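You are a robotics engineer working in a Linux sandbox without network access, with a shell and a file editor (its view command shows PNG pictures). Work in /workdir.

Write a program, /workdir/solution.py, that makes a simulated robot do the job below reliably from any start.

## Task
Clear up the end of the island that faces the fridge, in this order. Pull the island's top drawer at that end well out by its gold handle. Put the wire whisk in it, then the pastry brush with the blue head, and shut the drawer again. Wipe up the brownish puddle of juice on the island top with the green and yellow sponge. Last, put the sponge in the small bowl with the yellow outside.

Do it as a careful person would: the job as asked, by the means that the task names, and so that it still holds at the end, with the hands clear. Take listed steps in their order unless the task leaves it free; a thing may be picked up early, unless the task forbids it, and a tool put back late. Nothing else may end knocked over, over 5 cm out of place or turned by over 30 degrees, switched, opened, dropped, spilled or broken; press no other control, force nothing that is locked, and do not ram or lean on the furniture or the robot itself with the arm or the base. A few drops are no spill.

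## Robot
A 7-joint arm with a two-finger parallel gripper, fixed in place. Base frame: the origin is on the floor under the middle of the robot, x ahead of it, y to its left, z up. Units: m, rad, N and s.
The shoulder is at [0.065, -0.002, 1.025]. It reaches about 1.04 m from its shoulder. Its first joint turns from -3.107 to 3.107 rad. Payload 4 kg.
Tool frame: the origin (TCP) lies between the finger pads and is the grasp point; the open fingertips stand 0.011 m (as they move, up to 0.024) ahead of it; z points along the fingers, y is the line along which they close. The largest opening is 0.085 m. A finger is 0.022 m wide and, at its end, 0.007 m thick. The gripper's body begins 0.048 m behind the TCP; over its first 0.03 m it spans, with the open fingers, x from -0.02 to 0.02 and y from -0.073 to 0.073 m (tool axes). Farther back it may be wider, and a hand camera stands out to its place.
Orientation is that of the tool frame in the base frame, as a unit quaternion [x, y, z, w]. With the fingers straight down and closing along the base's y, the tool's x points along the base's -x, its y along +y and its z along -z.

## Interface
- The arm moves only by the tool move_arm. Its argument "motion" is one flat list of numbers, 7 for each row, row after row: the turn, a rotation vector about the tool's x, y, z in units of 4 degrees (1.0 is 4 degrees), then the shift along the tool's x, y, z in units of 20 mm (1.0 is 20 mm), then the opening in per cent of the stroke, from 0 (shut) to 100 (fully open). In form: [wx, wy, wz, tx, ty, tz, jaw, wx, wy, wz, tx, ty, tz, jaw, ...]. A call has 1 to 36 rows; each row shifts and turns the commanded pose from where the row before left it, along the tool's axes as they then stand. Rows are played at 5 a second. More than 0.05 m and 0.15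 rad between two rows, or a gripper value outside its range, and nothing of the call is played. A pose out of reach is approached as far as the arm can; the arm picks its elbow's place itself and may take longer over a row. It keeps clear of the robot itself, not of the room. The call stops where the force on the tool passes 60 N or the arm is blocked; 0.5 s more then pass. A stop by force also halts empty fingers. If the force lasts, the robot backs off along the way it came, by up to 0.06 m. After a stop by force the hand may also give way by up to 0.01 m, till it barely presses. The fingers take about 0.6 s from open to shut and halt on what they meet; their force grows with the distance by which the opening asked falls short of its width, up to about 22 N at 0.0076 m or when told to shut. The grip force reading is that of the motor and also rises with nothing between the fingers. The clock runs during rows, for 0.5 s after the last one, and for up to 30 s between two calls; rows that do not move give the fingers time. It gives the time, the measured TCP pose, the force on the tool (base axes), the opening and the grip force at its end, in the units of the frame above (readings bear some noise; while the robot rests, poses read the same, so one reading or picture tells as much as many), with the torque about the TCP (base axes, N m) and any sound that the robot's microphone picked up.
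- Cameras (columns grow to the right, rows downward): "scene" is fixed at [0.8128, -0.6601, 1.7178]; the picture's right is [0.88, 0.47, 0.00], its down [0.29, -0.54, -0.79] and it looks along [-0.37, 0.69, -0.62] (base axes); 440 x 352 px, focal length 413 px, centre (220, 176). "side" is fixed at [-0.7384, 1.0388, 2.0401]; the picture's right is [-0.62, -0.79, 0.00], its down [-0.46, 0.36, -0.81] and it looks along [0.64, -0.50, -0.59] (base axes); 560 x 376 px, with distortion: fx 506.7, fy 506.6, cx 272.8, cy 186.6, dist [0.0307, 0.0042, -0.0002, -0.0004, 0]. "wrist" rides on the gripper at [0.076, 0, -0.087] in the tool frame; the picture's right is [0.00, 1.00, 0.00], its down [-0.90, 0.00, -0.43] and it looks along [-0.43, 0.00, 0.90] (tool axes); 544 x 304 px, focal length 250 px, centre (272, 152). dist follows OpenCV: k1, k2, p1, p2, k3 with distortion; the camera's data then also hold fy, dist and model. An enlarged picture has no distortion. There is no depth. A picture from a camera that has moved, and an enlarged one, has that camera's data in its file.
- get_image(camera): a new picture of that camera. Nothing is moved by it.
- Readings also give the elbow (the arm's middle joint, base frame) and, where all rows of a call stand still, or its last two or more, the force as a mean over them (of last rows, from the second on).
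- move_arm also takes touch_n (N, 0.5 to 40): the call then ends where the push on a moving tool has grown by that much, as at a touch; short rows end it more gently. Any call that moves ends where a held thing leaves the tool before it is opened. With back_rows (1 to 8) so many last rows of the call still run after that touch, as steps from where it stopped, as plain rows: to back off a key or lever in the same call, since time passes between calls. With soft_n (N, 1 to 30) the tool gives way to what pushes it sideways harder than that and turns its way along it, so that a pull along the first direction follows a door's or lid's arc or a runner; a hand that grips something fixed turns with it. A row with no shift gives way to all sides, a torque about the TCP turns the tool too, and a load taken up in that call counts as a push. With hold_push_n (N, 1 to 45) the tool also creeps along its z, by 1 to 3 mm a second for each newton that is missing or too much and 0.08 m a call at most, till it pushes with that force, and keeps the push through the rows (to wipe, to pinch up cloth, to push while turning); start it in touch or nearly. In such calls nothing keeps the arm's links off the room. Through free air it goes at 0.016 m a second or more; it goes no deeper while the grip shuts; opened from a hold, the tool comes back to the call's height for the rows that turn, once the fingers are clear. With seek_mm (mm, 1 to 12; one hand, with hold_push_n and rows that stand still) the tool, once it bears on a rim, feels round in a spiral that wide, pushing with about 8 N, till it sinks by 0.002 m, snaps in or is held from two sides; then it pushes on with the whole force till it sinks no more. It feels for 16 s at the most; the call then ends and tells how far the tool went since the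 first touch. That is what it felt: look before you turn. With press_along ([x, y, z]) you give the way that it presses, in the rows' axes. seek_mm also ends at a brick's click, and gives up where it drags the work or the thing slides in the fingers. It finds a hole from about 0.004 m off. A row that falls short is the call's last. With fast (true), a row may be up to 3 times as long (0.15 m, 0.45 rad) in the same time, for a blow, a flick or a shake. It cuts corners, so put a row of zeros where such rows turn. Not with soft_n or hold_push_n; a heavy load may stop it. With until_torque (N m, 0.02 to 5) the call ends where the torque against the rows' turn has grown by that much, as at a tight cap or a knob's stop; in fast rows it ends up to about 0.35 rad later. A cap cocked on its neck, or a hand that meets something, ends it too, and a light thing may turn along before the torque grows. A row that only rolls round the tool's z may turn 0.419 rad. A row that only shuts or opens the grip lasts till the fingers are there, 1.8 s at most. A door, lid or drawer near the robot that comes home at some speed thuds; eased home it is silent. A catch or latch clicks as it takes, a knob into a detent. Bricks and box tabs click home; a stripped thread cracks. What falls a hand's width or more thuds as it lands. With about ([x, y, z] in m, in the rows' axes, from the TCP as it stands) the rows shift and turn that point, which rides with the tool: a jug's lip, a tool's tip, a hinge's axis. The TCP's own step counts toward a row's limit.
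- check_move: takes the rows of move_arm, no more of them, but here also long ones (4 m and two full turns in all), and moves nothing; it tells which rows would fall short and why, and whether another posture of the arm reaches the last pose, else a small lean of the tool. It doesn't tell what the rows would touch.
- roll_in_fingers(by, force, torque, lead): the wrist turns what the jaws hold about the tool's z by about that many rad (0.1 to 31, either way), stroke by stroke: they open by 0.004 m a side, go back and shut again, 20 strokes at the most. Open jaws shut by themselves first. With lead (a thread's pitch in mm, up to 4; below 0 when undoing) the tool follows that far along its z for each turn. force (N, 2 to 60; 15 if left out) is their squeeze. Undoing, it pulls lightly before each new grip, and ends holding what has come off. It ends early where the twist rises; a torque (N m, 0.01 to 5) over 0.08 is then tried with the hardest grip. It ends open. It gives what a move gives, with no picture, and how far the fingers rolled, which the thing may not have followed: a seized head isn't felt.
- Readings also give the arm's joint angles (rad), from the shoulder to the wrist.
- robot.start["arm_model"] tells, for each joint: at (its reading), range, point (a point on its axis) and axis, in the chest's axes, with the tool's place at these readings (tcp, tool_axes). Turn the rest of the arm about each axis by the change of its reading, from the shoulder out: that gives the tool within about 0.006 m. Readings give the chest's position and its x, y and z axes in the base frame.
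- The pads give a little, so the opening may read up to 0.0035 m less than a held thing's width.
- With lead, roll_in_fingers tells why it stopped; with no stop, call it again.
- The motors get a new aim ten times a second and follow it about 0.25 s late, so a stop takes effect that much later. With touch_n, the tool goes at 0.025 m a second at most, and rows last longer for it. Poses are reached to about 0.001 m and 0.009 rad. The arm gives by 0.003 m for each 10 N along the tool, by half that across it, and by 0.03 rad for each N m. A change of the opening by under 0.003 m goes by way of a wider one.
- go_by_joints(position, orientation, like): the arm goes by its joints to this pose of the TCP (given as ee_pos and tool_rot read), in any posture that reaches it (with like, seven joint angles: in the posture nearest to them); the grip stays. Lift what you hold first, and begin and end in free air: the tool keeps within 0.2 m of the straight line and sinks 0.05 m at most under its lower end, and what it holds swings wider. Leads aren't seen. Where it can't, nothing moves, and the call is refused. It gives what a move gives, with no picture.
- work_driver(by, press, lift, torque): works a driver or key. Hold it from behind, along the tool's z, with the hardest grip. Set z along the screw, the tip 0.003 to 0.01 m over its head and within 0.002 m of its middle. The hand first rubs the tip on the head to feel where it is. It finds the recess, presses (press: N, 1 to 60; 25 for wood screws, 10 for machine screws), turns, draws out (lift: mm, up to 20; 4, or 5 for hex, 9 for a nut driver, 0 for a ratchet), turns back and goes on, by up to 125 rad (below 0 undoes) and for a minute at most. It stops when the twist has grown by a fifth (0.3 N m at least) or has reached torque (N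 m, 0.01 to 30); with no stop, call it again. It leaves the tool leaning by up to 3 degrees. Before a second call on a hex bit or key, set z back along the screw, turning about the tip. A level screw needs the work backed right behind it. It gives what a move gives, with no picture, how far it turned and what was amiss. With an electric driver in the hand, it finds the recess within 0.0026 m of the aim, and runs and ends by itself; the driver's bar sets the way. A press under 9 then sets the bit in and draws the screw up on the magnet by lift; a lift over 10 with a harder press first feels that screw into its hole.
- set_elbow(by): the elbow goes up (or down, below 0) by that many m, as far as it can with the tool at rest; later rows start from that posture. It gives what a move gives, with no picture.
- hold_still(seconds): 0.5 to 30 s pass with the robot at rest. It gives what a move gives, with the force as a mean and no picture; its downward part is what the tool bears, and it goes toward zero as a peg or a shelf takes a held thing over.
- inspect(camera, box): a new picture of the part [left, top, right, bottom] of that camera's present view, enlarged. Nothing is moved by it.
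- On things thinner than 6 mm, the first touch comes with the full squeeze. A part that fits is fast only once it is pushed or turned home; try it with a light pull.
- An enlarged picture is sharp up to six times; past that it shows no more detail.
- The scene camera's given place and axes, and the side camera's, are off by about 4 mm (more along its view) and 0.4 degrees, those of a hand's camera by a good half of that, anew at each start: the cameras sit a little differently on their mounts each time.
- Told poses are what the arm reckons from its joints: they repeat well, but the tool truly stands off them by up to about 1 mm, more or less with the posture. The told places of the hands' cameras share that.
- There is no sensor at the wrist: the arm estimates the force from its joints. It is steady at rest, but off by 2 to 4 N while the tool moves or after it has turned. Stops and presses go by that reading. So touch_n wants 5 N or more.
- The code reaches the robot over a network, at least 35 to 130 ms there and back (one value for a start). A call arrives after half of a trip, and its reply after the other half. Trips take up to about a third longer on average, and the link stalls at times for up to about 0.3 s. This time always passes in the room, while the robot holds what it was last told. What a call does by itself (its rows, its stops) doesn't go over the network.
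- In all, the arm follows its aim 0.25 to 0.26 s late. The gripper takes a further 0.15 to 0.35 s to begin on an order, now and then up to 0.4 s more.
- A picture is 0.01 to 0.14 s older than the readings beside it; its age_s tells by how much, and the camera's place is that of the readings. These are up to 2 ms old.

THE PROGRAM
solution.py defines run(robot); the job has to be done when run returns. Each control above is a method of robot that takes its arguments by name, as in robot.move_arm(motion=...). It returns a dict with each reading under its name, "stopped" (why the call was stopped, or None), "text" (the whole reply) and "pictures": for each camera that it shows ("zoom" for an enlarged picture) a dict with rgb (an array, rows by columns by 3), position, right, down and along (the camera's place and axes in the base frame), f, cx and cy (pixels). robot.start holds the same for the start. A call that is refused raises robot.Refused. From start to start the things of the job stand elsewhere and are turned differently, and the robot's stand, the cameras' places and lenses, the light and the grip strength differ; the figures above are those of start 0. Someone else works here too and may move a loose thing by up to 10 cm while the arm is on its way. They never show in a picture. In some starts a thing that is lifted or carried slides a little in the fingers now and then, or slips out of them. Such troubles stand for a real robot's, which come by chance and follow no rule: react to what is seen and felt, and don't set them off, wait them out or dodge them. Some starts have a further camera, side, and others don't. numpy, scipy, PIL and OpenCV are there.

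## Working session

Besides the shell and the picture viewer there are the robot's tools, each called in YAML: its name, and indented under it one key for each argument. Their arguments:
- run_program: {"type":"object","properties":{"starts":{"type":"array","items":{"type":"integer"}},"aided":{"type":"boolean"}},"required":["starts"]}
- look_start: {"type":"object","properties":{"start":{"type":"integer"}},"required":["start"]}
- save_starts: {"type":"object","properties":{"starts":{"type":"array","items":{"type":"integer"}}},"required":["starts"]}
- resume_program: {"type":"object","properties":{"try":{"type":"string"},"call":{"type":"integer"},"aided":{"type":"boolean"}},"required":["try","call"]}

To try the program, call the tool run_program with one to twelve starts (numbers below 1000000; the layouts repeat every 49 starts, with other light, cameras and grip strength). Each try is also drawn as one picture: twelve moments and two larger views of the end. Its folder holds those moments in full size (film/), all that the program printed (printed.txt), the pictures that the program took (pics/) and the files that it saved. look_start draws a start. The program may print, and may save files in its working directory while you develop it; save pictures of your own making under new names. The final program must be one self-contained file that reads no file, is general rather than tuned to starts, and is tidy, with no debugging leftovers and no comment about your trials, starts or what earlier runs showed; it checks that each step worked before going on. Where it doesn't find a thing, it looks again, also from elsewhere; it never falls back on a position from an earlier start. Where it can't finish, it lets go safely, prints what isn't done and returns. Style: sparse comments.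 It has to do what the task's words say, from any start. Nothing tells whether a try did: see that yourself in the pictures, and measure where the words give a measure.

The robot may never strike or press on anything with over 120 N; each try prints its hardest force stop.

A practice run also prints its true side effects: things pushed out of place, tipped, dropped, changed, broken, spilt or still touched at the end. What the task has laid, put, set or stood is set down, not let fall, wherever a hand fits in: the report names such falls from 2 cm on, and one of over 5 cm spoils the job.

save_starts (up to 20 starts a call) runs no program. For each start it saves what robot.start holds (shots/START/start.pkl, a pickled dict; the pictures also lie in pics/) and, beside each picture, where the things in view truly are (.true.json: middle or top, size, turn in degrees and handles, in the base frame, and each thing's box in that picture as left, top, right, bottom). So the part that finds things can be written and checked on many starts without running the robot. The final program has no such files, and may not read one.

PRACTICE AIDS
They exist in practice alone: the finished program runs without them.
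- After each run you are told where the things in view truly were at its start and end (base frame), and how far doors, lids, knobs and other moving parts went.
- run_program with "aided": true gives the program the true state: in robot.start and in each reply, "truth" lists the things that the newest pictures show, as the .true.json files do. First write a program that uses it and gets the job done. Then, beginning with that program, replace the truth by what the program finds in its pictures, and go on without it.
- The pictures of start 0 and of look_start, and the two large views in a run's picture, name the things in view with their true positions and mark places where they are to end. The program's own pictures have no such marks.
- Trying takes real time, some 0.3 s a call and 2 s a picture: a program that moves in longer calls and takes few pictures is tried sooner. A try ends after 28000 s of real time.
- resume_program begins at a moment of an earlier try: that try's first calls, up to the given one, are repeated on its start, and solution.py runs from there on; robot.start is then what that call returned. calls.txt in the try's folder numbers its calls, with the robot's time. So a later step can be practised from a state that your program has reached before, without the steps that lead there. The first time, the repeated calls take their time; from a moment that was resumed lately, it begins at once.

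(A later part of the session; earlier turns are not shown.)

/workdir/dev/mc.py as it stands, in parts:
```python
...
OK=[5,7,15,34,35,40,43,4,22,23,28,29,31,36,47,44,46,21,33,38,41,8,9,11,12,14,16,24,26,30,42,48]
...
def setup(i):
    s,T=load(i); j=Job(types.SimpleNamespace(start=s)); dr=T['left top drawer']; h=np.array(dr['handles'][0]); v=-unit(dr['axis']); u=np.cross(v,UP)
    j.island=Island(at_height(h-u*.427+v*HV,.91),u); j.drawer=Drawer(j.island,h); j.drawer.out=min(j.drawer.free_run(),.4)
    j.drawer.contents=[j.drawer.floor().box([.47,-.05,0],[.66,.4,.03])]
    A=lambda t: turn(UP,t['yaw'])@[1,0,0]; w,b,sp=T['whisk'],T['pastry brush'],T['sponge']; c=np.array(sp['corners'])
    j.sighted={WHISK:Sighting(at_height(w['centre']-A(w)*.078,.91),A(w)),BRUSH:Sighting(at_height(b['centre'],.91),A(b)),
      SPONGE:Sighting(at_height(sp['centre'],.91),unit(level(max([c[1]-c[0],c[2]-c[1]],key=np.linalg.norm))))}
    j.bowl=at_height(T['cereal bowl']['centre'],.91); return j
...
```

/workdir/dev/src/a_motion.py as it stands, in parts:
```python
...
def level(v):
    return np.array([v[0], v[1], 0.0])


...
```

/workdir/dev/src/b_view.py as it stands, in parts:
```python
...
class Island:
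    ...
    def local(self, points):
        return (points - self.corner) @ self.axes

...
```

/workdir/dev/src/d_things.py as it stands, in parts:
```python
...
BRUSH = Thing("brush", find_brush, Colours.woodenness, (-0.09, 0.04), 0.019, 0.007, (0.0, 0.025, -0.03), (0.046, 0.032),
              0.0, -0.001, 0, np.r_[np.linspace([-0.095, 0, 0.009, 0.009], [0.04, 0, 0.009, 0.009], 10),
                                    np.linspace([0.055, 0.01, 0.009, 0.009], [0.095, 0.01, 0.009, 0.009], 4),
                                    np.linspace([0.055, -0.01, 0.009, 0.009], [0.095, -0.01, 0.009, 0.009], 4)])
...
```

```bash
cd /workdir/dev; sed -n 1,330p src/e_job.py
```

```text
# ---------------------------------------------------------------- the job

class Job:
    def __init__(self, robot):
        self.robot, self.arm = robot, Arm(robot)
        self.mount = np.zeros(6)
        self.views = [View(picture) for name, picture in robot.start["pictures"].items() if name != "wrist"]
        self.island = self.drawer = self.bowl = self.puddle = self.hold = self.set_down_at = None
        self.sighted = {}

    # ------------------------------------------------------------ looking

    def surroundings(self):
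        """What the arm keeps off on its ways: the island, the low things on it and the tall ones at its back."""
        if self.island is None:
            return [Box([-2, -2, 0], [2, 2, USUAL_TOP + 0.09])]
        box = self.island.box
        return [box([0, 0, -1], [3, 1, 0]), box([0.02, 0.03, 0], [3, 1, 0.055]), box([0, 0.66, 0], [3, 1, 0.24]),
                *([self.drawer.bulk()] if self.drawer else [])]

    def neighbours(self, thing):
        shapes = [Balls(other.balls, sight.place, lying(sight.axis))
                  for other, sight in self.sighted.items() if other is not thing]
        return shapes + ([] if self.bowl is None else [Balls(BOWL_BALLS, self.bowl, np.eye(3))])

    def picture(self):
        view = View(self.robot.get_image(camera="wrist")["pictures"]["wrist"]).mounted(self.mount)
        if self.hold:
            view.hide(Balls(self.hold.load(), self.arm.p, self.arm.rot))
        return view.hide_fingers(self.arm.p, self.arm.rot, self.arm.width)

    def look_from(self, poses, costs):
        self.arm.opening = STROKE
        self.arm.begin([[pose] for pose in poses], costs, self.surroundings(), 400 // len(poses))
        return self.picture()

    def look(self, target, distance, heading=0, slant=0):
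        """A picture of a place on the top, as nearly from this heading and slant as the arm allows."""
        out, poses, costs = unit(level(target - self.arm.chain.shoulder)), [], []
        for lean, yaw in itertools.product((-24, -12, 0, 12, 24, 36), range(-120, 121, 30)):
            poses.append(camera_pose(target, turn(np.cross(out, UP), lean) @ -UP, distance, turn(UP, yaw) @ out))
            costs.append(abs(lean - slant) / 30 + abs(yaw - heading) / 120)
        return self.look_from(poses, costs)

    @staticmethod
    def tour(look, stations):
        """Pictures from those stations that the arm can get to."""
        for station in stations:
            with contextlib.suppress(Trouble):
                yield look(*station)

    def search(self, find, near=None, distance=0.36):
        """Look at the place where a thing was, then all over the island's end, till find gives something."""
        stations = [] if near is None else [(near, distance, 0, 0), (near, distance + 0.07, 70, 20)]
        for distance, swing, slant in ((0.42, 0, 10), (0.34, 50, 24)):
            stations += [(self.island.point(u, v), distance, heading + swing, slant)
                         for u, v, heading in ((0.13, 0.44, -40), (0.42, 0.42, 0), (0.45, 0.15, 30), (0.15, 0.13, 0))]
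        return next((found for found in map(find, self.tour(self.look, stations)) if found is not None), None)

    def spot(self, thing, view):
        """Find the thing in the view, and note where its neighbours now are."""
        for other in self.sighted.keys() - {thing}:
            self.sighted[other] = other.find(view, self.island) or self.sighted[other]
        self.follow_bowl(view)
        return thing.find(view, self.island)

    def follow_bowl(self, view):
        """Tells whether the view shows the bowl near its last place."""
        rim = None if self.bowl is None else next(find_rims(view, self.island, self.bowl, 0.2), None)
        if rim:
            self.bowl = rim.place
        return bool(rim)

    def locate(self, thing):
        """Where the thing lies now, from a picture that has it well in the middle."""
        sight = self.sighted.pop(thing, None)
        for _ in range(3):
            near = sight and sight.place + sight.axis * thing.middle
            sight = self.search(lambda view: self.spot(thing, view), near)
            if sight is None:
                return None
            self.sighted[thing] = sight
            if near is not None and np.linalg.norm(sight.place + sight.axis * thing.middle - near) < 0.06:
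                break
        return sight

    def find_bowl(self, view):
        return next((rim.place for rim in find_rims(view, self.island)
                     if rim.score > 0.5 and yellow_outside([view, *self.views], rim.place) > 0.008), None)

    def survey(self):
        """Find the island and the things on it."""
        shoulder = self.arm.chain.shoulder
        guesses = [guess_work_place(view, shoulder) for view in self.views]
        guesses += [at_height(shoulder + turn(UP, a) @ [0.5, 0, 0], USUAL_TOP) for a in (30, -15, 75, -60)]
        for centre in (guess for guess in guesses if guess is not None):
            axes = lying(level(centre - shoulder))
            views = list(self.tour(self.look, [(centre + axes @ [0.2, 0, 0], 0.42),
                                               (centre + axes @ [-0.08, -0.15, 0], 0.42), (centre, 0.42, 30)]))
            rough = rough_corner(views, at_height(centre, top_height(views, centre)), shoulder)
            self.island = rough and fit_edges(views, *rough)
            if self.island:
                break
        else:
            raise Trouble("the island's corner was not found")
        centre = at_height(centre, self.feel_top(views[-1], centre))
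        self.mount = mount_offset(views, centre)
        views = [view.mounted(self.mount) for view in views]
        self.island = Island(at_height(self.island.corner, centre[2]), self.island.u)
        views.append(self.look(self.island.point(0.3, 0.38), 0.42, slant=12))
        self.island = fit_edges(views, self.island.corner, self.island.u) or self.island
        self.views += views
        for thing in (WHISK, BRUSH, SPONGE):
            sights = [sight for view in views if (sight := thing.find(view, self.island))]
            if sights:
                self.sighted[thing] = max(sights, key=lambda sight: sight.score)
        for view in views:
            self.note_puddle(view)
        self.bowl = self.find_bowl(views[-1])
        if self.bowl is None:
            self.bowl = self.search(self.find_bowl)

    def feel_top(self, view, near):
        """The top's height, by a touch on bare stone if there is some in reach."""
        arm = self.arm
        for spot in bare_spots(view, self.island, near):
            rot = frame(-UP, level(spot - arm.chain.shoulder))
            touch = spot + UP * tip_reach(0)
            ranked = arm.rank([[(touch + UP * 0.09, rot), (touch, rot)]], [0], self.surroundings())
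            arm.opening = 0.0
            if not ranked or not arm.travel(ranked[0][2], self.surroundings()):
                continue
            arm.move(touch + UP * 0.04, rot)
            arm.move(touch - UP * 0.025, rot, step=0.002, touch_n=6)
            height, touched = arm.p[2] - tip_reach(0), arm.stopped
            arm.move(touch + UP * 0.09, rot)
            if touched and abs(height - spot[2]) < 0.02:
                return height
        return self.island.top

    # ------------------------------------------------------------ the drawer

    def find_handle(self, out=0.0):
        island, eyes, marks = self.island, [], []

        def look(u, dip):
            target = island.point(island.local(marks[-1])[0] if marks else u, -out - 0.01, -0.11)
            along = turn(island.u, -dip) @ island.v
            poses = [camera_pose(target, along, 0.3, turn(along, roll) @ UP) for roll in range(-90, 91, 30)]
            return self.look_from(poses, [0] * len(poses))

        for view in self.tour(look, ((0.42, 50), (0.42, 25), (0.42, 42), (0.28, 18), (0.56, 46), (0.42, 22))):
            mark = find_bar(view, island, out)
            if mark is None:
                continue
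            for eye, other in zip(eyes, marks):
                handle, miss = cross_rays([eye, view.position], [other, mark])
                if miss < 0.006 and abs(island.local(handle)[1] + out) < 0.06 < np.linalg.norm(eye - view.position):
                    return handle
            eyes.append(view.position)
            marks.append(mark)
        raise Trouble("the drawer's handle was not found")

    def slide_drawer(self, goals, stop):
        """Take the handle to the first of these travels that the arm can do, creeping up to a stop expected there."""
        arm, drawer, v = self.arm, self.drawer, self.island.v
        arm.opening, plans = 0.034, []
        for side, dip, yaw in itertools.product((1, -1), (12, 24, 34), (-40, -20, 0, 20, 40)):
            rot = frame(turn(self.island.u, -dip) @ v, side * self.island.u) @ turn([0, 1, 0], yaw)
            depth = max(Balls(hand_balls(w), np.zeros(3), rot).reach(v) for w in (arm.opening, 0.012))
            grip = drawer.handle() - v * max(0, depth + 0.004 - drawer.FACE)
            for goal in goals:
                way = [(grip - rot[:, 2] * 0.08, rot), (grip, rot)]
                way += between(way[-1], (grip + v * (drawer.out - goal), rot), 3)
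                plans.append((way + [(way[-1][0] - rot[:, 2] * 0.04, rot)], goal,
                              abs(dip - 20) / 30 + abs(yaw) / 60 + 15 * abs(goal - goals[0])))
        ways, goals, costs = zip(*plans)
        index = arm.begin(ways, costs, self.surroundings()[:3] if goals[0] < drawer.out else self.surroundings(), 6,
                          self.surroundings())
        (grip, rot), goal, start = ways[index][1], goals[index], drawer.out
        arm.move(grip - rot[:, 2] * 0.035, rot)
        if arm.move(grip, rot, step=0.005, touch_n=8):
            arm.grip(0)
        held = 0.006 < arm.width < 0.02
        if held:
            grip, way = arm.p, np.sign(goal - start)
            creep = abs(goal - stop) < 0.015
            legs = [(stop - way * 0.015, 0.005, 18), (stop + way * 0.012, 0.0015, 7)] if creep else [(goal, 0.005, 18)]
            for out, step, force in legs:
                if way * (out - start) > 0 and not arm.move(grip + v * (start - out), rot, step=step, touch_n=force):
                    break
            if arm.stopped and way > 0:
                arm.move(arm.p + v * 0.0015, rot)
            drawer.out, held = start + (grip - arm.p) @ v, arm.width > 0.006
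        arm.grip(0.034)
        arm.move(arm.p - rot[:, 2] * 0.05, rot)
        return held

    def work_drawer(self, goals, stop):
        for _ in range(3):
            if self.slide_drawer(goals, stop):
                if min(goals) - 0.02 < self.drawer.out < max(goals) + (0.02 if stop else 0.005):
                    return
            else:
                self.drawer.out = max(0, (self.drawer.home - self.find_handle(self.drawer.out)) @ self.island.v)
        raise Trouble(f"the drawer stays {self.drawer.out:.2f} m out")

    def look_into_drawer(self, u, back):
        drawer, island = self.drawer, self.island
        target, poses, costs = drawer.floor().point(u, back * drawer.gap()), [], []
        for lean, yaw in itertools.product((-8, 4, 14), range(0, 360, 30)):
            poses.append(camera_pose(target, turn(island.u, lean) @ -UP, 0.45, turn(UP, yaw) @ island.v))
            costs.append(abs(lean - 4) / 20 + abs(np.sin(np.radians(yaw))))
        return drawer.inside(self.look_from(poses, costs))

    def open_drawer(self):
        self.drawer = Drawer(self.island, self.find_handle())
        stop = self.drawer.free_run()
        self.work_drawer([min(stop, 0.4)] + [out for out in (0.35, 0.3, 0.25) if out < stop - 0.02], stop)
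        if self.drawer.gap() < 0.085:
            raise Trouble(f"it meets the robot's pedestal after {self.drawer.out:.2f} m, too little for the hand")
        for view in self.tour(self.look_into_drawer, [(0.36, 0.5)]):
            self.drawer.note_contents(view)

    def shut_drawer(self):
        self.work_drawer([0.0], 0.0)

    # ------------------------------------------------------------ picking and carrying

    def take(self, thing, onward, by_end=False):
        """Pick the thing up in the hold that suits one of the ways that onward(sight, hold) offers; gives that way."""
        arm, last = self.arm, None
        for _ in range(5):
            sight = self.locate(thing)
            if sight is None:
                raise Missing(f"the {thing.name} was not found")
            seen_twice, last = last and np.linalg.norm(sight.place - last.place) < 0.004, sight
            sight = thing.resting(sight, self.neighbours(thing))
            options = list(holds(thing, sight, self.neighbours(thing), by_end))
            starts = [[hold.approach(sight, 0.08), hold.approach(sight, 0)] for hold in options]
            ranked = arm.rank(starts, [hold.cost for hold in options], self.surroundings(), 6)
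            offers = ([(options[k], starts[k] + way, options[k].cost + cost) for way, cost in onward(sight, options[k])]
                      for _, k, _ in ranked)
            plans = sum(itertools.islice(filter(None, offers), 12), [])
            arm.opening = thing.openings[0]
            hold, way, _ = plans[arm.begin([p[1] for p in plans], [p[2] for p in plans], self.surroundings(), 5)]
            closer = thing.refind(self.picture(), self.island, sight)
            if (closer or seen_twice) and self.grasp(hold, closer or sight, seen_twice):
                return way[2:]
        raise Trouble(f"the {thing.name} could not be gripped")

    def grasp(self, hold, sight, sure):
        """Lower the hand round the thing, and shut it if that still lies there."""
        arm, thing, (grip, rot) = self.arm, hold.thing, hold.approach(sight, 0)
        arm.opening = hold.opening
        if arm.move(*hold.approach(sight, 0.04)):
            arm.move(grip, rot, step=0.005, touch_n=8)
        if np.linalg.norm(arm.p - grip) < 0.005 and (thing.refind(self.picture(), self.island, sight) or sure):
            arm.grip(thing.squeezed)
            if self.feels(thing):
                self.hold, self.set_down_at = hold, (arm.p, arm.rot)
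                return True
            arm.grip(hold.opening)
        arm.move(*hold.approach(sight, 0.08))
        return False

    def feels(self, thing):
        if thing.squeezed:
            return self.arm.squeeze > 2
        return abs(self.arm.width - thing.width) < 0.007

    def note_release(self):
        """The held thing has left the hand: it is to be looked for under it."""
        hold, self.hold = self.hold, None
        axes = self.arm.rot @ hold.rot.T
        place = at_height(self.arm.p - axes @ hold.tcp, self.island.top)
        self.sighted[hold.thing] = Sighting(place, unit(level(axes[:, 0])))

    def check_hold(self):
        thing = self.hold.thing
        if not self.feels(thing):
            self.note_release()
            raise Trouble(f"the {thing.name} slipped out")

    def carry(self, way, step=0.03, **options):
        arrived = self.arm.follow(way, step, **options)
        self.check_hold()
        if not arrived:
            raise Trouble(f"the arm was stopped while carrying the {self.hold.thing.name}")

    def let_go(self):
        """Set what is held back on the top, and lift the hand clear."""
        arm = self.arm
        if self.hold:
            p, rot = self.set_down_at
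            arm.follow(self.skim((at_height(p, max(arm.p[2], p[2] + 0.03)), rot))[0][:-1], step=0.03)
            arm.move(at_height(arm.p, p[2] - 0.004), step=0.005, touch_n=6)
            arm.grip(self.hold.thing.width + 0.012)
            self.note_release()
        if self.island and arm.p[2] < self.island.top + 0.1:
            arm.move(at_height(arm.p, self.island.top + 0.11))

    def persist(self, action):
        """Try again after a slip or a stop."""
        for left in range(7, -1, -1):
            try:
                return action()
            except Trouble as trouble:
                if not left or isinstance(trouble, Missing):
                    raise
                self.let_go()

    # ------------------------------------------------------------ the utensils

    def ways_into_drawer(self, sight, hold):
        """None for a rolled hold of the flat brush, which is too unsure."""
        if hold.thing is BRUSH and hold.roll:
            return
        island, drawer, lift = self.island, self.drawer, hold.approach(sight, 0.03)
        balls, others = hold.with_hand(), drawer.contents + self.neighbours(hold.thing)
        for side in (1, -1):
            descents = [(cost + 60 * max(0, 0.012 - room_along(balls, descent, others)), descent)
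                        for cost, descent in (drawer.swing_in if drawer.narrow() else drawer.sink_in)(hold, side)]
            for cost, descent in sorted(descents, key=lambda option: option[0])[:8]:
                over, rot = descent[0]
                edge = over + island.v * (0.07 - island.local(over)[1])
                way, rise = self.clear_over(hold, [lift, *between(lift, (edge, rot), 3), descent[0]])
                yield way + descent[1:], cost + 5 * rise
```

```bash
cd /workdir/dev; sed -n 331,600p src/e_job.py; cat src/f_run.py src/z_devlog.py rfull.py; cat mc.py
```

```text
    def clear_over(self, hold, way):
        """The way, raised just so far that the held thing passes over the others, and by how much."""
        load, neighbours = hold.load(), self.neighbours(hold.thing)
        for rise in (0, 0.016, 0.035, 0.055):
            raised = [(p + UP * rise, rot) for p, rot in way]
            if room_along(load, raised, neighbours) > 0.011:
                break
        return raised, rise

    def seen_in_drawer(self, thing):
        """Of a thing that reaches under the top, only the handle shows, near where it left the hand."""
        floor, last = self.drawer.floor(), self.sighted.get(thing)
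        guesses = [Sighting(at_height(last.place, floor.top) + aside * floor.u, last.axis)
                   for aside in (0, 0.015, -0.015, 0.03, -0.03) if last and self.drawer.narrow()]
        for view in self.tour(self.look_into_drawer, ((0.25, 0.5), (0.18, 0.75), (0.45, 0.5), (0.3, 0.25))):
            handles = filter(None, (thing.refind(view, floor, guess) for guess in guesses))
            sight = thing.find(view, floor) or next(handles, None)
            if sight:
                self.drawer.contents.append(Balls(thing.balls, sight.place, lying(sight.axis)))
                self.sighted.pop(thing, None)
                return True
        return False

    def rearrange(self, thing):
        """Lay the thing down again, turned and a little shifted, so that it can be taken another way."""
        def ways(sight, hold):
            place = at_height(sight.place + 0.03 * unit(self.island.point(0.15, 0.15) - sight.place), self.island.top)
            for yaw in (-30, 30):
                goal = Sighting(place, turn(UP, yaw) @ unit(level(sight.axis)))
                way = [hold.approach(sight, 0.03), hold.approach(goal, 0.03), hold.approach(goal, 0)]
                yield way, 100 * max(0, 0.03 - Balls(hold.with_hand(), *way[-1]).room(self.neighbours(thing)))

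        lift, _, self.set_down_at = self.take(thing, ways)
        self.carry([lift], step=0.015)
        self.let_go()

    def lay_in_drawer(self, thing):
        arm, last = self.arm, self.sighted.get(thing)
        if last and self.island.local(last.place)[1] < 0.04 * self.drawer.narrow() and self.seen_in_drawer(thing):
            return
        try:
            way = self.take(thing, self.ways_into_drawer, by_end=self.drawer.narrow())
        except NoWay:
            self.rearrange(thing)
            raise
        across, descent, (down, rot) = way[:5], way[5:], way[-1]
        self.carry([(way[0][0], arm.rot)], step=0.015)
        self.carry(across[1:])
        arm.follow(descent + [(down - 0.02 * UP, rot)], step=0.005, swing=0.06, touch_n=7)
        if self.feels(thing) and arm.p[2] < down[2] + 0.018:
            arm.grip(thing.width + 0.011)
            self.note_release()
        arm.follow([pose for pose in descent[-2::-1] if pose[0][2] > arm.p[2]] + across[-1:], step=0.02)
        if self.hold:
            self.check_hold()
            self.drawer.contents.append(Balls(self.hold.load(), down, rot))
            self.carry(across[-2::-1])
            raise Trouble(f"the {thing.name} does not go into the drawer")
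        if not self.seen_in_drawer(thing):
            raise Trouble(f"the {thing.name} is not seen in the drawer")

    def stow(self, thing):
        try:
            self.persist(lambda: self.lay_in_drawer(thing))
        except Missing:
            if not self.seen_in_drawer(thing):
                raise

    # ------------------------------------------------------------ the sponge

    def facing(self, hold, place, yaw):
        """Axes of the sponge at which the hand leans back toward the robot, but for yaw."""
        out = turn(UP, yaw) @ level(place - self.arm.chain.shoulder)
        return lying(out) @ lying(level(hold.rot[:, 2] + 0.1 * hold.rot[:, 0])).T

    def ways_into_bowl(self, hold, start):
        """The sponge is tipped where the hand must lean more to reach the bowl."""
        rim = [Balls(BOWL_BALLS, self.bowl, np.eye(3))]
        across = np.cross(self.bowl - self.arm.chain.shoulder, UP)
        for yaw, tip, short in itertools.product((0, -35, 35), (0, 12, 24, 36), (0.002, 0.014)):
            axes = turn(across, tip) @ self.facing(hold, self.bowl, yaw)
            x, y, z = axes @ (CORNERS * SPONGE_SIZE / 2).T
            middle = BOWL_RADIUS - (np.sqrt((BOWL_RADIUS - 0.003) ** 2 - x ** 2 - y ** 2) + z).min()
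            p, rot = hold.pose(self.bowl + UP * (middle + short) - axes[:, 2] * SPONGE_SIZE[2] / 2, axes)
            room = min(Balls(hand_balls(width), p, rot).room(rim, 0.06 * UP) for width in (SPONGE.squeezed, 0.07))
            over = p + UP * (self.bowl[2] + BOWL_HEIGHT + 0.018 + Balls(hold.with_hand(), p, rot).reach(-UP))
            high = (at_height(start[0], self.bowl[2] + BOWL_HEIGHT + 0.018 + hold.tcp[2]), start[1])
            if room > 0:
                yield ([high, *between(high, (over, rot), 3), (p, rot)],
                       abs(yaw) / 200 + tip / 40 + 30 * short + 60 * max(0, 0.008 - room))

    def ways_with_sponge(self, sight, hold):
        lift, centre = hold.approach(sight, 0.03), sight.place if self.puddle is None else self.puddle.mean(0)
        way = [lift, *between(lift, hold.pose(centre, self.facing(hold, centre, 0)), 3)]
        if self.bowl is None:
            return [(way, 0)]
        return [(way + onward, cost) for onward, cost in self.ways_into_bowl(hold, way[-1])]

    def take_sponge(self):
        if not self.hold:
            self.take(SPONGE, self.ways_with_sponge)
            self.carry([(self.arm.p + 0.025 * UP, self.arm.rot)], step=0.015)

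    def best_of(self, plans):
        """Of plans (way, cost, ...), the best that the arm can go from where it is."""
        ranked = self.arm.rank([plan[0] for plan in plans], [plan[1] for plan in plans], self.surroundings(), stay=True)
        if not ranked:
            raise NoWay("the arm finds no way there")
        return plans[ranked[0][1]]

    def skim(self, pose):
        """A low way for the held thing to this pose, and its cost."""
        here = (self.arm.p, self.arm.rot)
        way, rise = self.clear_over(self.hold, [here, *between(here, pose, 3)])
        turning = Rotation.from_matrix(here[1].T @ pose[1]).magnitude()
        return way + [pose], 10 * rise + 0.2 * turning + np.linalg.norm(pose[0] - here[0])

    def scrub(self, juice, depth):
        """Draw the sponge broadside to and fro over the points, in overlapping lanes."""
        hold, centre, plans = self.hold, at_height(juice.mean(0), self.island.top), []
        for yaw, overrun in itertools.product(range(-90, 91, 30), (0.015, 0.0)):
            axes, corners = self.facing(hold, centre, yaw), []
            x, y, _ = ((juice - centre) @ axes).T
            spread = max(np.ptp(x) - 0.05, 0)
            lanes = (x.min() + x.max() + np.linspace(-spread, spread, int(np.ceil(spread / 0.05)) + 1)) / 2
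            for k, lane in enumerate(lanes):
                ys = y[np.abs(x - lane) < max(0.04, np.abs(x - lane).min() + 0.001)]
                corners += [(lane, end, -depth) for end in (ys.min() - overrun, ys.max() + overrun)[::(-1) ** k]]
            strokes = [hold.pose(centre + axes @ corner, axes) for corner in corners]
            room = min(Balls(hold.with_hand(), *a).room(self.neighbours(SPONGE), b[0] - a[0])
                       for a, b in zip(strokes, strokes[1:]))
            way, cost = self.skim((strokes[0][0] + 0.02 * UP, strokes[0][1]))
            cost += 100 * max(0, 0.015 - room) - 30 * overrun
            plans.append((way + strokes[:2] + strokes[-2:], cost, way, strokes))
        _, _, way, strokes = self.best_of(plans)
        self.carry(way)
        self.carry(strokes + [(strokes[-1][0] + 0.025 * UP, strokes[-1][1])], step=0.012)

    def peeks(self, place):
        """Pictures of a place past the held sponge, from one side after another."""
        hold, stands = self.hold, [(-0.05, 0.14, 0.065), (-0.05, -0.14, 0.065), (-0.13, 0.0, 0.09)]
        while stands:
            plans = []
            for stand, yaw, tip in itertools.product(stands, (-45, 0, 45), (0, 15, 30)):
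                axes, tilt = self.facing(hold, place, yaw), turn(np.cross(place - self.arm.chain.shoulder, UP), tip)
                aside = lying(level(axes @ hold.rot[:, 0])) @ stand
                way, cost = self.skim(hold.pose(place + tilt @ aside, tilt @ axes))
                if Balls(hold.with_hand(), *way[-2]).room(self.surroundings()[:1]) > 0.015:
                    plans.append((way[:-1], cost + 10 * stand[2] + tip / 40, stand))
            try:
                way, _, stand = self.best_of(plans)
            except NoWay:
                return
            stands.remove(stand)
            self.carry(way)
            yield self.picture()

    def juice_left(self, before):
        """Points that are still brown, but for the stone's own specks."""
        grid, centre = before.grid, at_height(self.puddle.mean(0), self.island.top)
        from_puddle = spatial.cKDTree(self.puddle).query(grid.points)[0]
        specks = morph(before.juice() & (from_puddle > 0.004), cv2.MORPH_DILATE, 5)
        unseen, left = from_puddle < 0.045, np.zeros(grid.x.shape, bool)
        for view in self.peeks(centre):
            flat = Map(view, self.island, 0.001, grid.step, centre, 0.16)
            left |= flat.juice() & unseen
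            unseen &= flat.glare() | ~flat.seen
            if unseen[from_puddle < 0.02].mean() < 0.08:
                break
        if unseen[from_puddle < 0.002].mean() > 0.6:
            return self.puddle
        drops = blobs(morph(left & ~specks, cv2.MORPH_OPEN, 3), 20)
        return grid.points[np.any(drops, 0)] if drops else None

    def note_puddle(self, view):
        """Keeps the largest outline, since glare hides parts of it. Gives the view if it shows the puddle."""
        puddle = find_puddle(view, self.island)
        if puddle is not None and (self.puddle is None or len(puddle) > len(self.puddle)):
            self.puddle = puddle
        return None if puddle is None else view

    def wipe(self):
        view = self.search(self.note_puddle, None if self.puddle is None else self.puddle.mean(0), 0.3)
        if self.puddle is None:
            raise Missing("the puddle was not found")
        before, juice = Map(view or self.views[-1], self.island, 0.001, 0.0015, self.puddle.mean(0), 0.16), self.puddle

        def one_round():
            self.take_sponge()
            self.scrub(juice, depth)
            return self.juice_left(before)

        for depth in (0.0, 0.001, 0.002, 0.003):
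            juice = self.persist(one_round)
            if juice is None:
                return
        raise Trouble("some juice is left")

    def sponge_in_bowl(self):
        view = self.search(lambda view: view if self.follow_bowl(view) else None, self.bowl)
        if view is None:
            raise Missing("the bowl is not where it was")
        flat = Map(view, self.island, 0.055, 0.002, self.bowl, 0.2)
        off_centre = np.hypot(flat.grid.x, flat.grid.y)
        return any((off_centre[blob] < BOWL_RADIUS).mean() > 0.8
                   for blob in blobs(morph(flat.sponginess() & flat.seen, cv2.MORPH_OPEN, 7), 400))

    def lay_in_bowl(self):
        arm, hand_free = self.arm, not self.hold
        if hand_free and self.sponge_in_bowl():
            return
        self.take_sponge()
        if not any(self.follow_bowl(view) for view in self.peeks(self.bowl + BOWL_HEIGHT * UP)) and not hand_free:
            raise Trouble("the bowl is not seen past the sponge")
        way, _ = self.best_of(list(self.ways_into_bowl(self.hold, (arm.p, arm.rot))))
        (over, rot), (down, _) = way[-2:]
        self.carry(way[:-1])
        arm.move(down, rot, step=0.005, touch_n=6)
        rims = find_rims(self.picture(), self.island, self.bowl, 0.2, least=0.06)
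        if arm.p[2] < down[2] + 0.02 and any(np.linalg.norm(rim.place - self.bowl) < 0.02 for rim in rims):
            arm.grip(0.07)
            self.note_release()
        arm.move(over + 0.03 * UP, rot, step=0.02)
        if self.hold or not self.sponge_in_bowl():
            raise Trouble("the sponge is not seen in the bowl")

    def put_sponge_away(self):
        if self.bowl is None:
            raise Missing("the yellow bowl was not found")
        self.persist(self.lay_in_bowl)


def run(robot):
    job, undone = Job(robot), []

    def step(name, action, *arguments):
        try:
            action(*arguments)
            return True
        except (Trouble, robot.Refused) as trouble:
            undone.append(f"{name} ({trouble})")
            job.let_go()
            return False

    if step("the whole job", job.survey):
        if step("pulling the drawer well out and putting the whisk and the brush in", job.open_drawer):
            for thing in (WHISK, BRUSH):
                step(f"putting the {thing.name} in the drawer", job.stow, thing)
        if job.drawer and job.drawer.out > 0.003:
            step("shutting the drawer", job.shut_drawer)
        step("wiping up the juice", job.wipe)
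        step("putting the sponge in the bowl", job.put_sponge_away)
    print("Not done: " + "; ".join(undone) if undone else "All done.")


np.set_printoptions(precision=4, suppress=True, linewidth=220)
def log(*a):
    with open('log.txt', 'a') as f: print(*a, file=f)
class Spy:
    def __init__(s, r):
        s.r = r; s.start = r.start; s.Refused = r.Refused; s.n = 0; s.truth = {}; s.tag = ''; s.pics = []; s.extra = None; s.up(r.start)
    def up(s, o):
        if 'ee_pos' in o: s.p = np.array(o['ee_pos']); s.R = Rotation.from_quat(o['tool_rot']).as_matrix()
        for t in o.get('truth', []):
            old = s.truth.get(t['name']); s.truth[t['name']] = t; c = np.array(t.get('centre', 0))
            if old and 'drawer' not in t['name'] and 'glove' not in t['name'] and np.abs(c - old['centre']).max() > .002:
                log('   MOVED', s.n, t['name'], c, 'by', np.round((c - old['centre']) * 1000), 'in tool', np.round((c - s.p) @ s.R * 1000), t.get('yaw'))
    def save(s):
        import pickle
        pickle.dump(dict(pics=s.pics, truth=s.truth, extra=s.extra), open('meta.pkl', 'wb'))
    def __getattr__(s, name):
        def f(**k):
            opts = {a: b for a, b in k.items() if a not in ('motion', 'position', 'orientation', 'like')}
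            try: o = getattr(s.r, name)(**k)
            except s.Refused as e:
                log('REFUSED', name, opts, e); raise
            s.n += 1; s.up(o)
            if 'ee_pos' in o:
                extra = [l for l in o['text'].split('\n') if l.split(':')[0] not in ('time_s','ee_pos','tool_rot','ft_force','moment','gripper_width','grip_force','joint angles','elbow','chest position','chest axes',"joints allow a turn about the tool's z of")]
                log(f"#{s.n} {o['time_s']} {name[:4]}", len(k.get('motion', [])) // 7, opts or '', o['ee_pos'], 'F', o['ft_force'], 'w', o['gripper_width'], o['grip_force'], 'q', np.round(o['joint angles'], 2),
                    ('dq %.2f' % np.abs(np.array(k['like']) - o['joint angles']).max()) if 'like' in k else '', ' | '.join(extra)[:170])
            elif name == 'check_move': log(f'#{s.n}', name, o['text'][:170])
            else:
                log(f'#{s.n}', name, opts)
                for c, p in o['pictures'].items(): s.pics.append((s.tag, s.n, c, [float(x) for x in p['position']], o.get('truth')))
            return o
        return f
_run=run
def run(robot):
    import traceback, time
    robot=Spy(robot); t0=time.process_time(); J=[]
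    def wrap(o,n,show):
        f=getattr(o,n)
        def g(*a,**k):
            t=time.process_time(); r=f(*a,**k); log('   >',n,show(r),'%.1fs'%(time.process_time()-t)); return r
        setattr(o,n,g)
    def stage(n):
        f=getattr(Job,n)
        def g(j,*a):
            J[:]=[j]; robot.tag=a[0].name if a else n.split('_')[0]; log('==',robot.tag); n0=robot.n
            try: return f(j,*a)
            except Exception: log(traceback.format_exc()); raise
            finally: print(robot.n-n0,end=' ')
        setattr(Job,n,g)
    S=lambda s: s and (s.place,s.axis,round(float(s.score),2))
    wrap(Thing,'refind',S); wrap(Job,'locate',S); wrap(Thing,'resting',lambda s:(round(s.place[2],3),round(s.axis[2],2)))
    wrap(Job,'juice_left',lambda r:None if r is None else (len(r),r.mean(0))); wrap(Job,'follow_bowl',str); wrap(Job,'sponge_in_bowl',str)
    wrap(Arm,'rank',lambda r:(len(r),r and round(float(r[0][0]),2)))
    for t in (WHISK,BRUSH): 
        def g(view,surface,f=t.find,t=t):
            r=f(view,surface)
            if surface.top<.8: log('   > in drawer',t.name,S(r))
            return r
        t.find=g
    i0=Trouble.__init__
    def init(s,*a): i0(s,*a); log('   !!',type(s).__name__,*a)
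    Trouble.__init__=init
    for n in 'survey open_drawer stow shut_drawer wipe put_sponge_away'.split(): stage(n)
    try: _run(robot)
    finally:
        j=J[0]; robot.extra=dict(mount=j.mount,island=j.island and (j.island.corner,j.island.u),puddle=j.puddle); robot.save()
from data import *
import sys,types
from multiprocessing import Pool
OK=[5,7,15,34,35,40,43,4,22,23,28,29,31,36,47,44,46,21,33,38,41,8,9,11,12,14,16,24,26,30,42,48]
class Done(Exception): pass
def setup(i):
    s,T=load(i); j=Job(types.SimpleNamespace(start=s)); dr=T['left top drawer']; h=np.array(dr['handles'][0]); v=-unit(dr['axis']); u=np.cross(v,UP)
    j.island=Island(at_height(h-u*.427+v*HV,.91),u); j.drawer=Drawer(j.island,h); j.drawer.out=min(j.drawer.free_run(),.4)
    j.drawer.contents=[j.drawer.floor().box([.47,-.05,0],[.66,.4,.03])]
    A=lambda t: turn(UP,t['yaw'])@[1,0,0]; w,b,sp=T['whisk'],T['pastry brush'],T['sponge']; c=np.array(sp['corners'])
    j.sighted={WHISK:Sighting(at_height(w['centre']-A(w)*.078,.91),A(w)),BRUSH:Sighting(at_height(b['centre'],.91),A(b)),
      SPONGE:Sighting(at_height(sp['centre'],.91),unit(level(max([c[1]-c[0],c[2]-c[1]],key=np.linalg.norm))))}
    j.bowl=at_height(T['cereal bowl']['centre'],.91); return j
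HV=-.02
def one(a):
    i,name,seed=a
    try: j=setup(i)
    except KeyError: return None
    rng=np.random.default_rng(seed*100+i); th={'whisk':WHISK,'brush':BRUSH}.get(name,SPONGE); s0=j.sighted[th]; b0=j.bowl
    for _ in range(200):
        d=turn(UP,rng.uniform(0,360))@[rng.uniform(.04,.1),0,0]
        if name=='bowl':
            j.bowl=b0+d; s=s0
        else:
            ax=turn(UP,rng.uniform(-20,20))@s0.axis; s=Sighting(s0.place+(s0.axis-ax)*th.middle+d,ax)
        if j.island.holds(s.place+s.axis*th.middle*.6,.03) and Balls(th.balls,s.place,lying(s.axis)).room(j.neighbours(th))>.003: break
    else: return None
    if th is not WHISK: del j.sighted[WHISK]
    if th is SPONGE: del j.sighted[BRUSH]; j.drawer.out=0; j.puddle=j.island.point(.29,.27)[None]
    if th is BRUSH: j.drawer.contents.append(Balls(WHISK.balls,j.drawer.floor().point(.11,.09),j.island.axes))
    j.locate=lambda t:s
    def begin(ways,costs,boxes,seeds=10,on_the_way=None):
        r=j.arm.rank(ways,costs,boxes,seeds)
        if not r: raise Trouble('nogrip' if not len(ways) else 'noway')
        raise Done(r[0][0])
    j.arm.begin=begin
    try: j.take(th,j.ways_with_sponge if th is SPONGE else j.ways_into_drawer)
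    except Done as e: return name,e.args[0]
    except Trouble as e:
        r=level((j.bowl if name=='bowl' else s.place)-j.arm.chain.shoulder); return name,f'{i}/{seed} {e} r{np.linalg.norm(r):.2f} a{np.degrees(np.arccos(abs(unit(r)@s.axis))):.0f}'
if __name__=='__main__':
    m=pickle.load(open('../runs/022_start132/meta.pkl','rb')); HV=-Island(*m['extra']['island']).local(np.array(m['truth']['left top drawer']['handles'][0]))[1]; print(HV)
    for name in sys.argv[2:]:
        with Pool(2) as P: R=[r[1] for r in P.map(one,[(i,name,s) for i in OK for s in range(int(sys.argv[1]))],1) if r]
        print(name,len(R),np.percentile([r for r in R if not isinstance(r,str)],[50,90,100]).round(1),[r for r in R if isinstance(r,str)],flush=True)
```

View /workdir/start0/pics/000_side.png

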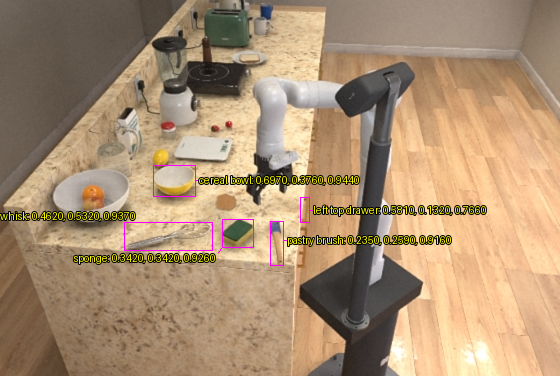

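View /workdir/start0/pics/000_scene.png

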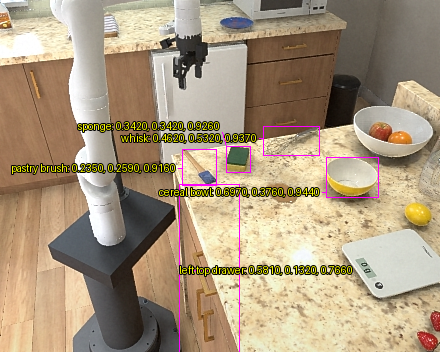

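```bash
cd /workdir/dev; cat x3.py; cat t48.py; cat tb.sh lg.sh; ls ../runs | tail -8
```

```text
def run(robot):
    robot=Spy(robot); arm=Arm(robot); boxes=[Box([-2,-2,0],[2,2,.96])]
    T=lambda: robot.truth['pastry brush']
    gone=0
    for attempt in range(3):
        t=T(); a=turn(UP,t['yaw'])@[1,0,0]; s=Sighting(at_height(t['centre'],.91),a)
        H=[]
        for flip in (1,-1):
            rot=frame(-UP,np.array([flip,0,0]))@turn([0,1,0],PITCH); point=np.array([GRIP,0,.007])
            depth=max(Balls(hand_balls(w),point,rot).reach(-UP) for w in (WIDTH+.025,WIDTH))
            H.append(Hold(BRUSH,point+rot[:,2]*(depth+SOLE)/rot[2,2],rot,0,WIDTH+.025))
        arm.opening=WIDTH+.025
        h=H[arm.begin([[x.approach(s,.08),x.approach(s,0)] for x in H],[0,0],boxes)]
        arm.move(*h.approach(s,0),step=.015); arm.grip(0); arm.move(arm.p+.025*UP,step=.015)
        loc=lambda: np.round((T()['centre']-arm.p)@arm.rot*1000).astype(int)
        last=loc(); print('| hold',last,arm.width,end=' '); p0=arm.p
        d=np.cross(unit(level(p0)),UP)*.06
        while gone<20 and arm.width>.01:
            arm.follow([(p0+d,arm.rot),(p0,arm.rot)],step=.03); gone+=1
            if arm.width<.01: print('OUT@',gone,end=' ')
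            elif np.abs(loc()-last).max()>1: print(f'@{gone}',loc()-last,end=' '); last=loc()
        if arm.width>.01: break
        arm.move(arm.p+.06*UP); robot.get_image(camera='scene')
    print()
import glob,re,numpy as np,sys
name=sys.argv[1]; tag=name.split()[-1]
rows=[]
for f in sorted(glob.glob('/workdir/runs/0[123][0-9]_*/log.txt')):
    L=open(f).read().split('\n'); sec=None
    for i,l in enumerate(L):
        if l.startswith('=='): sec=l.split()[1]
        if sec==tag and "touch_n': 8" in l:
            nxt=[x for x in L[i+1:i+16]]
            calls=[k for k,x in enumerate(nxt) if x.startswith('#')]
            if len(calls)<3: continue
            w=re.search(r' w ([\d.]+) ([\d.]+)',nxt[calls[0]])
            if not w or not .012<float(w[1])<.026: continue
            m=[re.search(r'in tool \[(.*?)\]',x)[1].split() for x in nxt[calls[0]:calls[1]] if 'MOVED' in x and name in x]
            end=next((k for k,x in enumerate(nxt) if 'get_image' in x),16)
            slip=any('slipped' in x or 'left the tool' in x for x in nxt[:end]); thud=any('thud' in x for x in nxt[:end])
            allm=[' '.join(re.search(r'in tool \[(.*?)\]',x)[1].split()) for x in nxt[calls[0]:end] if 'MOVED' in x and name in x]
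            if m: rows.append((f.split('/')[3],[float(a) for a in m[0]],float(w[1]),float(w[2]),slip,thud,allm[1:4]))
print(len(rows))
from collections import Counter
print(sorted(Counter(int(r[1][2]) for r in rows if abs(r[1][0])<4).items()))
for r in rows:
    if r[4]: print(r)
#!/bin/sh
# tb.sh 022 : troubles per run
for d in /workdir/runs/$1_*; do echo -n "$(basename $d | sed 's/start//'): "; awk '/^#/{n=$1} /^==/{t=$2} /!!/{printf "%s %s %s %s %s; ",t,n,$(NF-2),$(NF-1),$NF} /refind None/{printf "%s %s refind; ",t,n} /thud/{printf "%s %s THUD; ",t,n} /REFUSED/{printf "%s %s refused; ",t,n}' $d/log.txt | cut -c1-330; echo; done | grep -v '^$'
#!/bin/sh
# lg.sh 016_0 from-pattern [n]
d=$(echo $1 | sed 's/_/_start/')
sed 's/ q \[[^]]*\]//; s/stopped in row.*asked/TOUCH/; s/; the commanded.*//; s/mean force.*//; s/array//g; s/np.float64//g; s/{.camera.: .wrist.}//' /workdir/runs/$d/log.txt | sed -n "/$2/,\$p" | cut -c1-190 | head -${3:-60}
035_start305
035_start313
036_start287
037_start129
037_start140
037_start287
037_start5
037_start97
```

```bash
cd /workdir/dev; cat mc.out; cat t49.py; python3 t49.py 2>&1 | tail -40; python3 t48.py 'pastry brush' | cut -c1-200; cat ../runs/036_start287/printed.txt; for s in 5 97 129; do cat ../runs/037_start$s/printed.txt; done
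```

```text
0.00887475250507101
brush 96 [2.2 2.5 3. ] []
whisk 96 [1.2 1.8 2.5] []
bowl 96 [0.8 1.7 3.2] ['42/2 noway r1.06 a63']
import glob,re,numpy as np,sys
n=0
for f in sorted(glob.glob('/workdir/runs/0[123][0-9]_*/log.txt')):
    L=open(f).read().split('\n'); last={}; pend=[]; out=[]; sec=''
    for l in L:
        if l.startswith('=='): sec=l.split()[1]
        m=re.match(r'\s+MOVED \d+ (whisk|pastry brush|sponge) .* in tool \[(.*?)\]',l)
        if m: pend.append((m[1],np.array(m[2].split(),float)))
        w=re.search(r'^(#\d+) .* w ([\d.]+) ([\d.]+)',l)
        if w:
            held=float(w[3])>3 and float(w[2])>.012
            if 'left the tool' in l or (float(w[2])<.003 and last): out.append(f'{w[1]} {sec} OUT '+(re.search(r'row \d+',l) or [''])[0])
            for name,p in pend:
                if held and name.split()[-1]==(sec if sec in('whisk','brush') else 'sponge'):
                    if name in last and np.abs(p-last[name]).max()>2.5 and 'TOUCH' not in l: out.append(f'{w[1]} {name.split()[-1]} {(p-last[name]).astype(int)}')
                    last[name]=p
            if not held: last={}
            pend=[]
    n+=any('in tool' in l for l in L)
    if out: print(f.split('/')[3].replace('start',''),'; '.join(out)[:260])
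print(n)
030_189 #118 sponge [-2  0  4]
030_190 #68 brush OUT row 4; #112 sponge [-2  1  3]
030_191 #63 whisk OUT row 4; #77 brush [-5  0  0]; #111 sponge [-1  0  4]
030_193 #60 whisk [-1  3  0]; #119 sponge [-2  1  5]
030_194 #50 whisk OUT row 16; #79 brush [-6  0  1]; #117 sponge [-2  0  5]
030_198 #60 sponge [-2  0  5]
031_10 #167 brush [-2  0 -6]; #255 sponge [-3  0  6]
031_2 #136 brush [-3  1 -6]; #223 sponge [-1  0  5]
032_100 #49 whisk [ 2 -1 -4]; #65 brush [ 3 -1 -4]; #95 sponge [-2  0  4]
032_108 #62 whisk [-2  1 -4]; #83 brush [-3  0 -6]
032_117 #53 whisk [-3 -1  7]; #55 whisk [  4   1 -10]; #280 brush [-2  0 -6]
032_51 #49 whisk [ 2 -2 -3]; #77 brush [ 5  0 -5]; #109 sponge [-2  0  6]
032_59 #69 whisk [ 0  0 -6]; #90 brush [-4 -1 -7]
032_68 #51 whisk [ 1  1 -4]; #92 brush OUT row 2; #133 brush OUT row 2; #200 brush [-2  0 -7]
033_198 #50 whisk [ 1 -1 -7]; #70 brush [ -4   0 -12]; #99 sponge [-1  0  6]
033_206 #66 whisk [ 5  1 13]; #68 whisk [ -6   1 -19]; #89 brush [ -5   0 -11]; #123 sponge [-1 -1  5]
033_215 #53 whisk OUT row 19; #159 brush OUT row 3; #198 brush [ -4   1 -10]
033_247 #49 whisk [ 1  0 -5]; #68 brush [ -5  -1 -12]; #96 sponge [-2  1  5]
033_255 #85 whisk [ 0 -1 -7]; #108 brush [ -5  -1 -11]; #150 sponge [-2 -1  6]
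033_264 #70 whisk [ 2  0 -4]; #96 brush OUT row 2; #236 brush [-3  1 -9]
034_250 #104 sponge [-2  0  5]
034_252 #47 whisk [-3  1  8]; #48 whisk [-16   1  26]; #49 whisk [ 28   5 -64]; #50 whisk [  1  -2 -21]; #120 sponge [-2  1  5]
034_260 #114 sponge [-1  0  5]
034_267 #110 sponge [-2  0  5]
034_279 #118 sponge [-2  0  4]
034_280 #61 whisk [-3  0  1]; #116 sponge [-3  0  5]
034_285 #79 brush [-5  0  0]; #114 sponge [-1  1  5]
034_287 #53 whisk [-9  1 21]; #54 whisk OUT row 9; #86 brush OUT row 8; #97 brush OUT row 11; #131 sponge [-1  0  4]
034_288 #111 sponge [-2  0  5]
034_289 #106 sponge [-1  0  4]
034_313 #55 whisk [ 2 -1 -5]; #244 brush OUT row 2; #275 brush [-3 -1 -6]
035_215 #59 whisk [-3 -1  5]; #61 whisk [  5   1 -11]; #107 brush [ 5  0 -5]
035_252 #102 sponge [-2  0  4]
035_264 #59 whisk [ 3  0 -7]; #98 brush [ 6  0 -6]; #133 sponge [-1  0  4]
035_287 #73 brush OUT row 14; #106 sponge [-1  0  4]
035_300 #67 sponge [-2  1  6]
035_302 #60 whisk OUT row 20
035_305 #90 brush OUT ; #91 brush OUT row 1
035_313 #58 whisk [ 3  0 -3]; #97 brush [ -5   1 -11]
157
98
[(18, 5), (19, 16), (20, 17), (21, 2), (23, 2), (24, 1), (25, 1), (43, 1), (45, 1), (64, 1)]
('022_start119', [4.0, -0.0, 19.0], 0.0196, 29.1, True, False, ['4. 0. 19.', '21. 18. 164.'])
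('022_start120', [-3.0, -1.0, 20.0], 0.02, 34.8, True, False, ['-18. -36. 48.'])
('022_start129', [5.0, 0.0, 20.0], 0.0196, 38.3, True, False, ['-94. -22. 67.'])
('022_start129', [-18.0, 1.0, 20.0], 0.0236, 38.4, True, False, ['8. 65. 63.'])
('023_start140', [5.0, -1.0, 22.0], 0.0197, 36.0, True, False, ['83. -18. 73.'])
('023_start140', [4.0, -1.0, 21.0], 0.0197, 35.4, True, False, ['-10. -101. 50.'])
('029_start180', [-4.0, -0.0, 20.0], 0.02, 33.7, True, False, ['-3. 0. 19.', '-7. 0. 42.'])
('030_start190', [1.0, -2.0, 45.0], 0.02, 25.9, True, False, ['22. -21. 49.'])
('033_start215', [0.0, 1.0, 43.0], 0.02, 38.8, True, False, ['1. 1. 48.'])
('033_start264', [-61.0, -4.0, 50.0], 0.0173, 24.7, True, False, ['-37. 10. 114.'])
('034_start287', [0.0, 0.0, 25.0], 0.018, 32.9, True, False, ['13. -40. 64.'])
('034_start287', [1.0, -0.0, 23.0], 0.02, 32.9, True, True, ['-50. -79. 214.'])
start 185.7 [ 2.  0. 22.] [-36.   1.  14.] 0 0.02 32.8
[[ 0.83  0.51  0.2 ]
 [ 0.5  -0.86  0.12]
 [ 0.24  0.   -0.97]]
0 186.7 [ 2. -0. 22.] [-37.  -0.  14.] 0 0.02 32.5
1 187.8 [ 2.  1. 22.] [-36.  -0.  14.] 0 0.02 32.6
2 188.9 [ 2.  0. 22.] [-36.   0.  14.] 0 0.02 33.2
3 190.2 [-8. -2. 46.] [-45.  -2.  37.] 0 0.0 24.3
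| hold [ 0  0 19] 0.0204 
| hold [ 0  0 19] 0.0204 @2 [ 4  0 -1] @19 [2 0 0] 
| hold [-2  0 18] 0.0207 
```

```bash
cd /workdir/dev; pkill -f mc.py; cat > t50.py <<'E'
from mc import *
import mc
mc.HV=0.0089
for i in OK:
    try: j=setup(i)
    except KeyError: print(i,'?'); continue
    s=j.sighted[BRUSH]; sh=j.arm.chain.shoulder
    print(i,'r %.2f'%np.linalg.norm(level(s.place-sh)),'brush',j.island.local(s.place)[:2].round(2),'shoulder',j.island.local(sh)[:2].round(2),'axis',(s.axis@j.island.axes)[:2].round(2),'out %.2f'%j.drawer.out)
E
python3 t50.py
```

```text
5 r 0.54 brush [0.23 0.09] shoulder [-0.03 -0.38] axis [0.97 0.22] out 0.18
7 r 0.48 brush [0.08 0.09] shoulder [-0.03 -0.38] axis [ 0.89 -0.45] out 0.18
15 r 0.56 brush [0.32 0.12] shoulder [ 0.07 -0.38] axis [ 0.89 -0.45] out 0.18
34 r 0.43 brush [0.15 0.05] shoulder [ 0.17 -0.38] axis [-0.98  0.17] out 0.18
35 r 0.51 brush [0.28 0.12] shoulder [ 0.2  -0.39] axis [ 1.   -0.02] out 0.18
40 r 0.49 brush [0.26 0.1 ] shoulder [ 0.2  -0.39] axis [-0.12 -0.99] out 0.18
43 r 0.57 brush [0.25 0.11] shoulder [-0.03 -0.38] axis [ 0.39 -0.92] out 0.18
4 r 0.45 brush [0.25 0.09] shoulder [ 0.   -0.29] axis [-0.9   0.44] out 0.19
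22 r 0.44 brush [0.12 0.05] shoulder [ 0.1  -0.39] axis [-0.98 -0.19] out 0.19
23 r 0.34 brush [0.12 0.08] shoulder [-0.1  -0.19] axis [-1.   -0.03] out 0.19
28 r 0.37 brush [0.18 0.07] shoulder [-0.1  -0.19] axis [0.95 0.33] out 0.19
29 r 0.54 brush [0.15 0.2 ] shoulder [ 0.05 -0.34] axis [-0.14  0.99] out 0.19
31 r 0.40 brush [0.13 0.12] shoulder [-0.05 -0.24] axis [ 1. -0.] out 0.19
36 r 0.38 brush [0.1  0.08] shoulder [ 0.   -0.29] axis [-0.91 -0.42] out 0.19
47 r 0.48 brush [0.2  0.12] shoulder [ 0.05 -0.34] axis [-0.97 -0.26] out 0.19
44 r 0.57 brush [0.28 0.08] shoulder [ 0.02 -0.43] axis [-0.26 -0.97] out 0.23
46 r 0.51 brush [0.12 0.08] shoulder [ 0.12 -0.43] axis [-0.68 -0.73] out 0.23
21 r 0.52 brush [0.12 0.15] shoulder [-0.05 -0.34] axis [-0.42  0.91] out 0.29
33 r 0.60 brush [0.29 0.15] shoulder [-0.05 -0.34] axis [-0.91 -0.41] out 0.29
38 r 0.46 brush [0.03 0.11] shoulder [-0.05 -0.34] axis [0.05 1.  ] out 0.29
41 r 0.47 brush [0.1  0.09] shoulder [ 0.16 -0.37] axis [0.83 0.56] out 0.28
8 r 0.52 brush [0.18 0.12] shoulder [-0.08 -0.33] axis [1.   0.03] out 0.40
9 r 0.45 brush [0.13 0.09] shoulder [-0.13 -0.28] axis [ 0.94 -0.34] out 0.40
11 r 0.54 brush [0.22 0.15] shoulder [-0.2  -0.19] axis [-0.99 -0.1 ] out 0.40
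12 r 0.50 brush [0.22 0.08] shoulder [-0.13 -0.28] axis [0.92 0.39] out 0.40
14 r 0.59 brush [0.3  0.14] shoulder [-0.15 -0.24] axis [-1.   -0.05] out 0.40
16 r 0.50 brush [0.09 0.14] shoulder [-0.08 -0.33] axis [-1.   -0.03] out 0.40
24 r 0.60 brush [0.28 0.05] shoulder [-0.18 -0.33] axis [-0.97  0.24] out 0.40
26 r 0.45 brush [0.24 0.09] shoulder [-0.08 -0.23] axis [-0.57  0.82] out 0.40
30 r 0.43 brush [0.15 0.06] shoulder [-0.2  -0.19] axis [ 0.68 -0.73] out 0.40
42 r 0.74 brush [0.37 0.11] shoulder [-0.23 -0.33] axis [0.86 0.52] out 0.40
48 r 0.51 brush [0.21 0.08] shoulder [-0.08 -0.33] axis [0.03 1.  ] out 0.40
```

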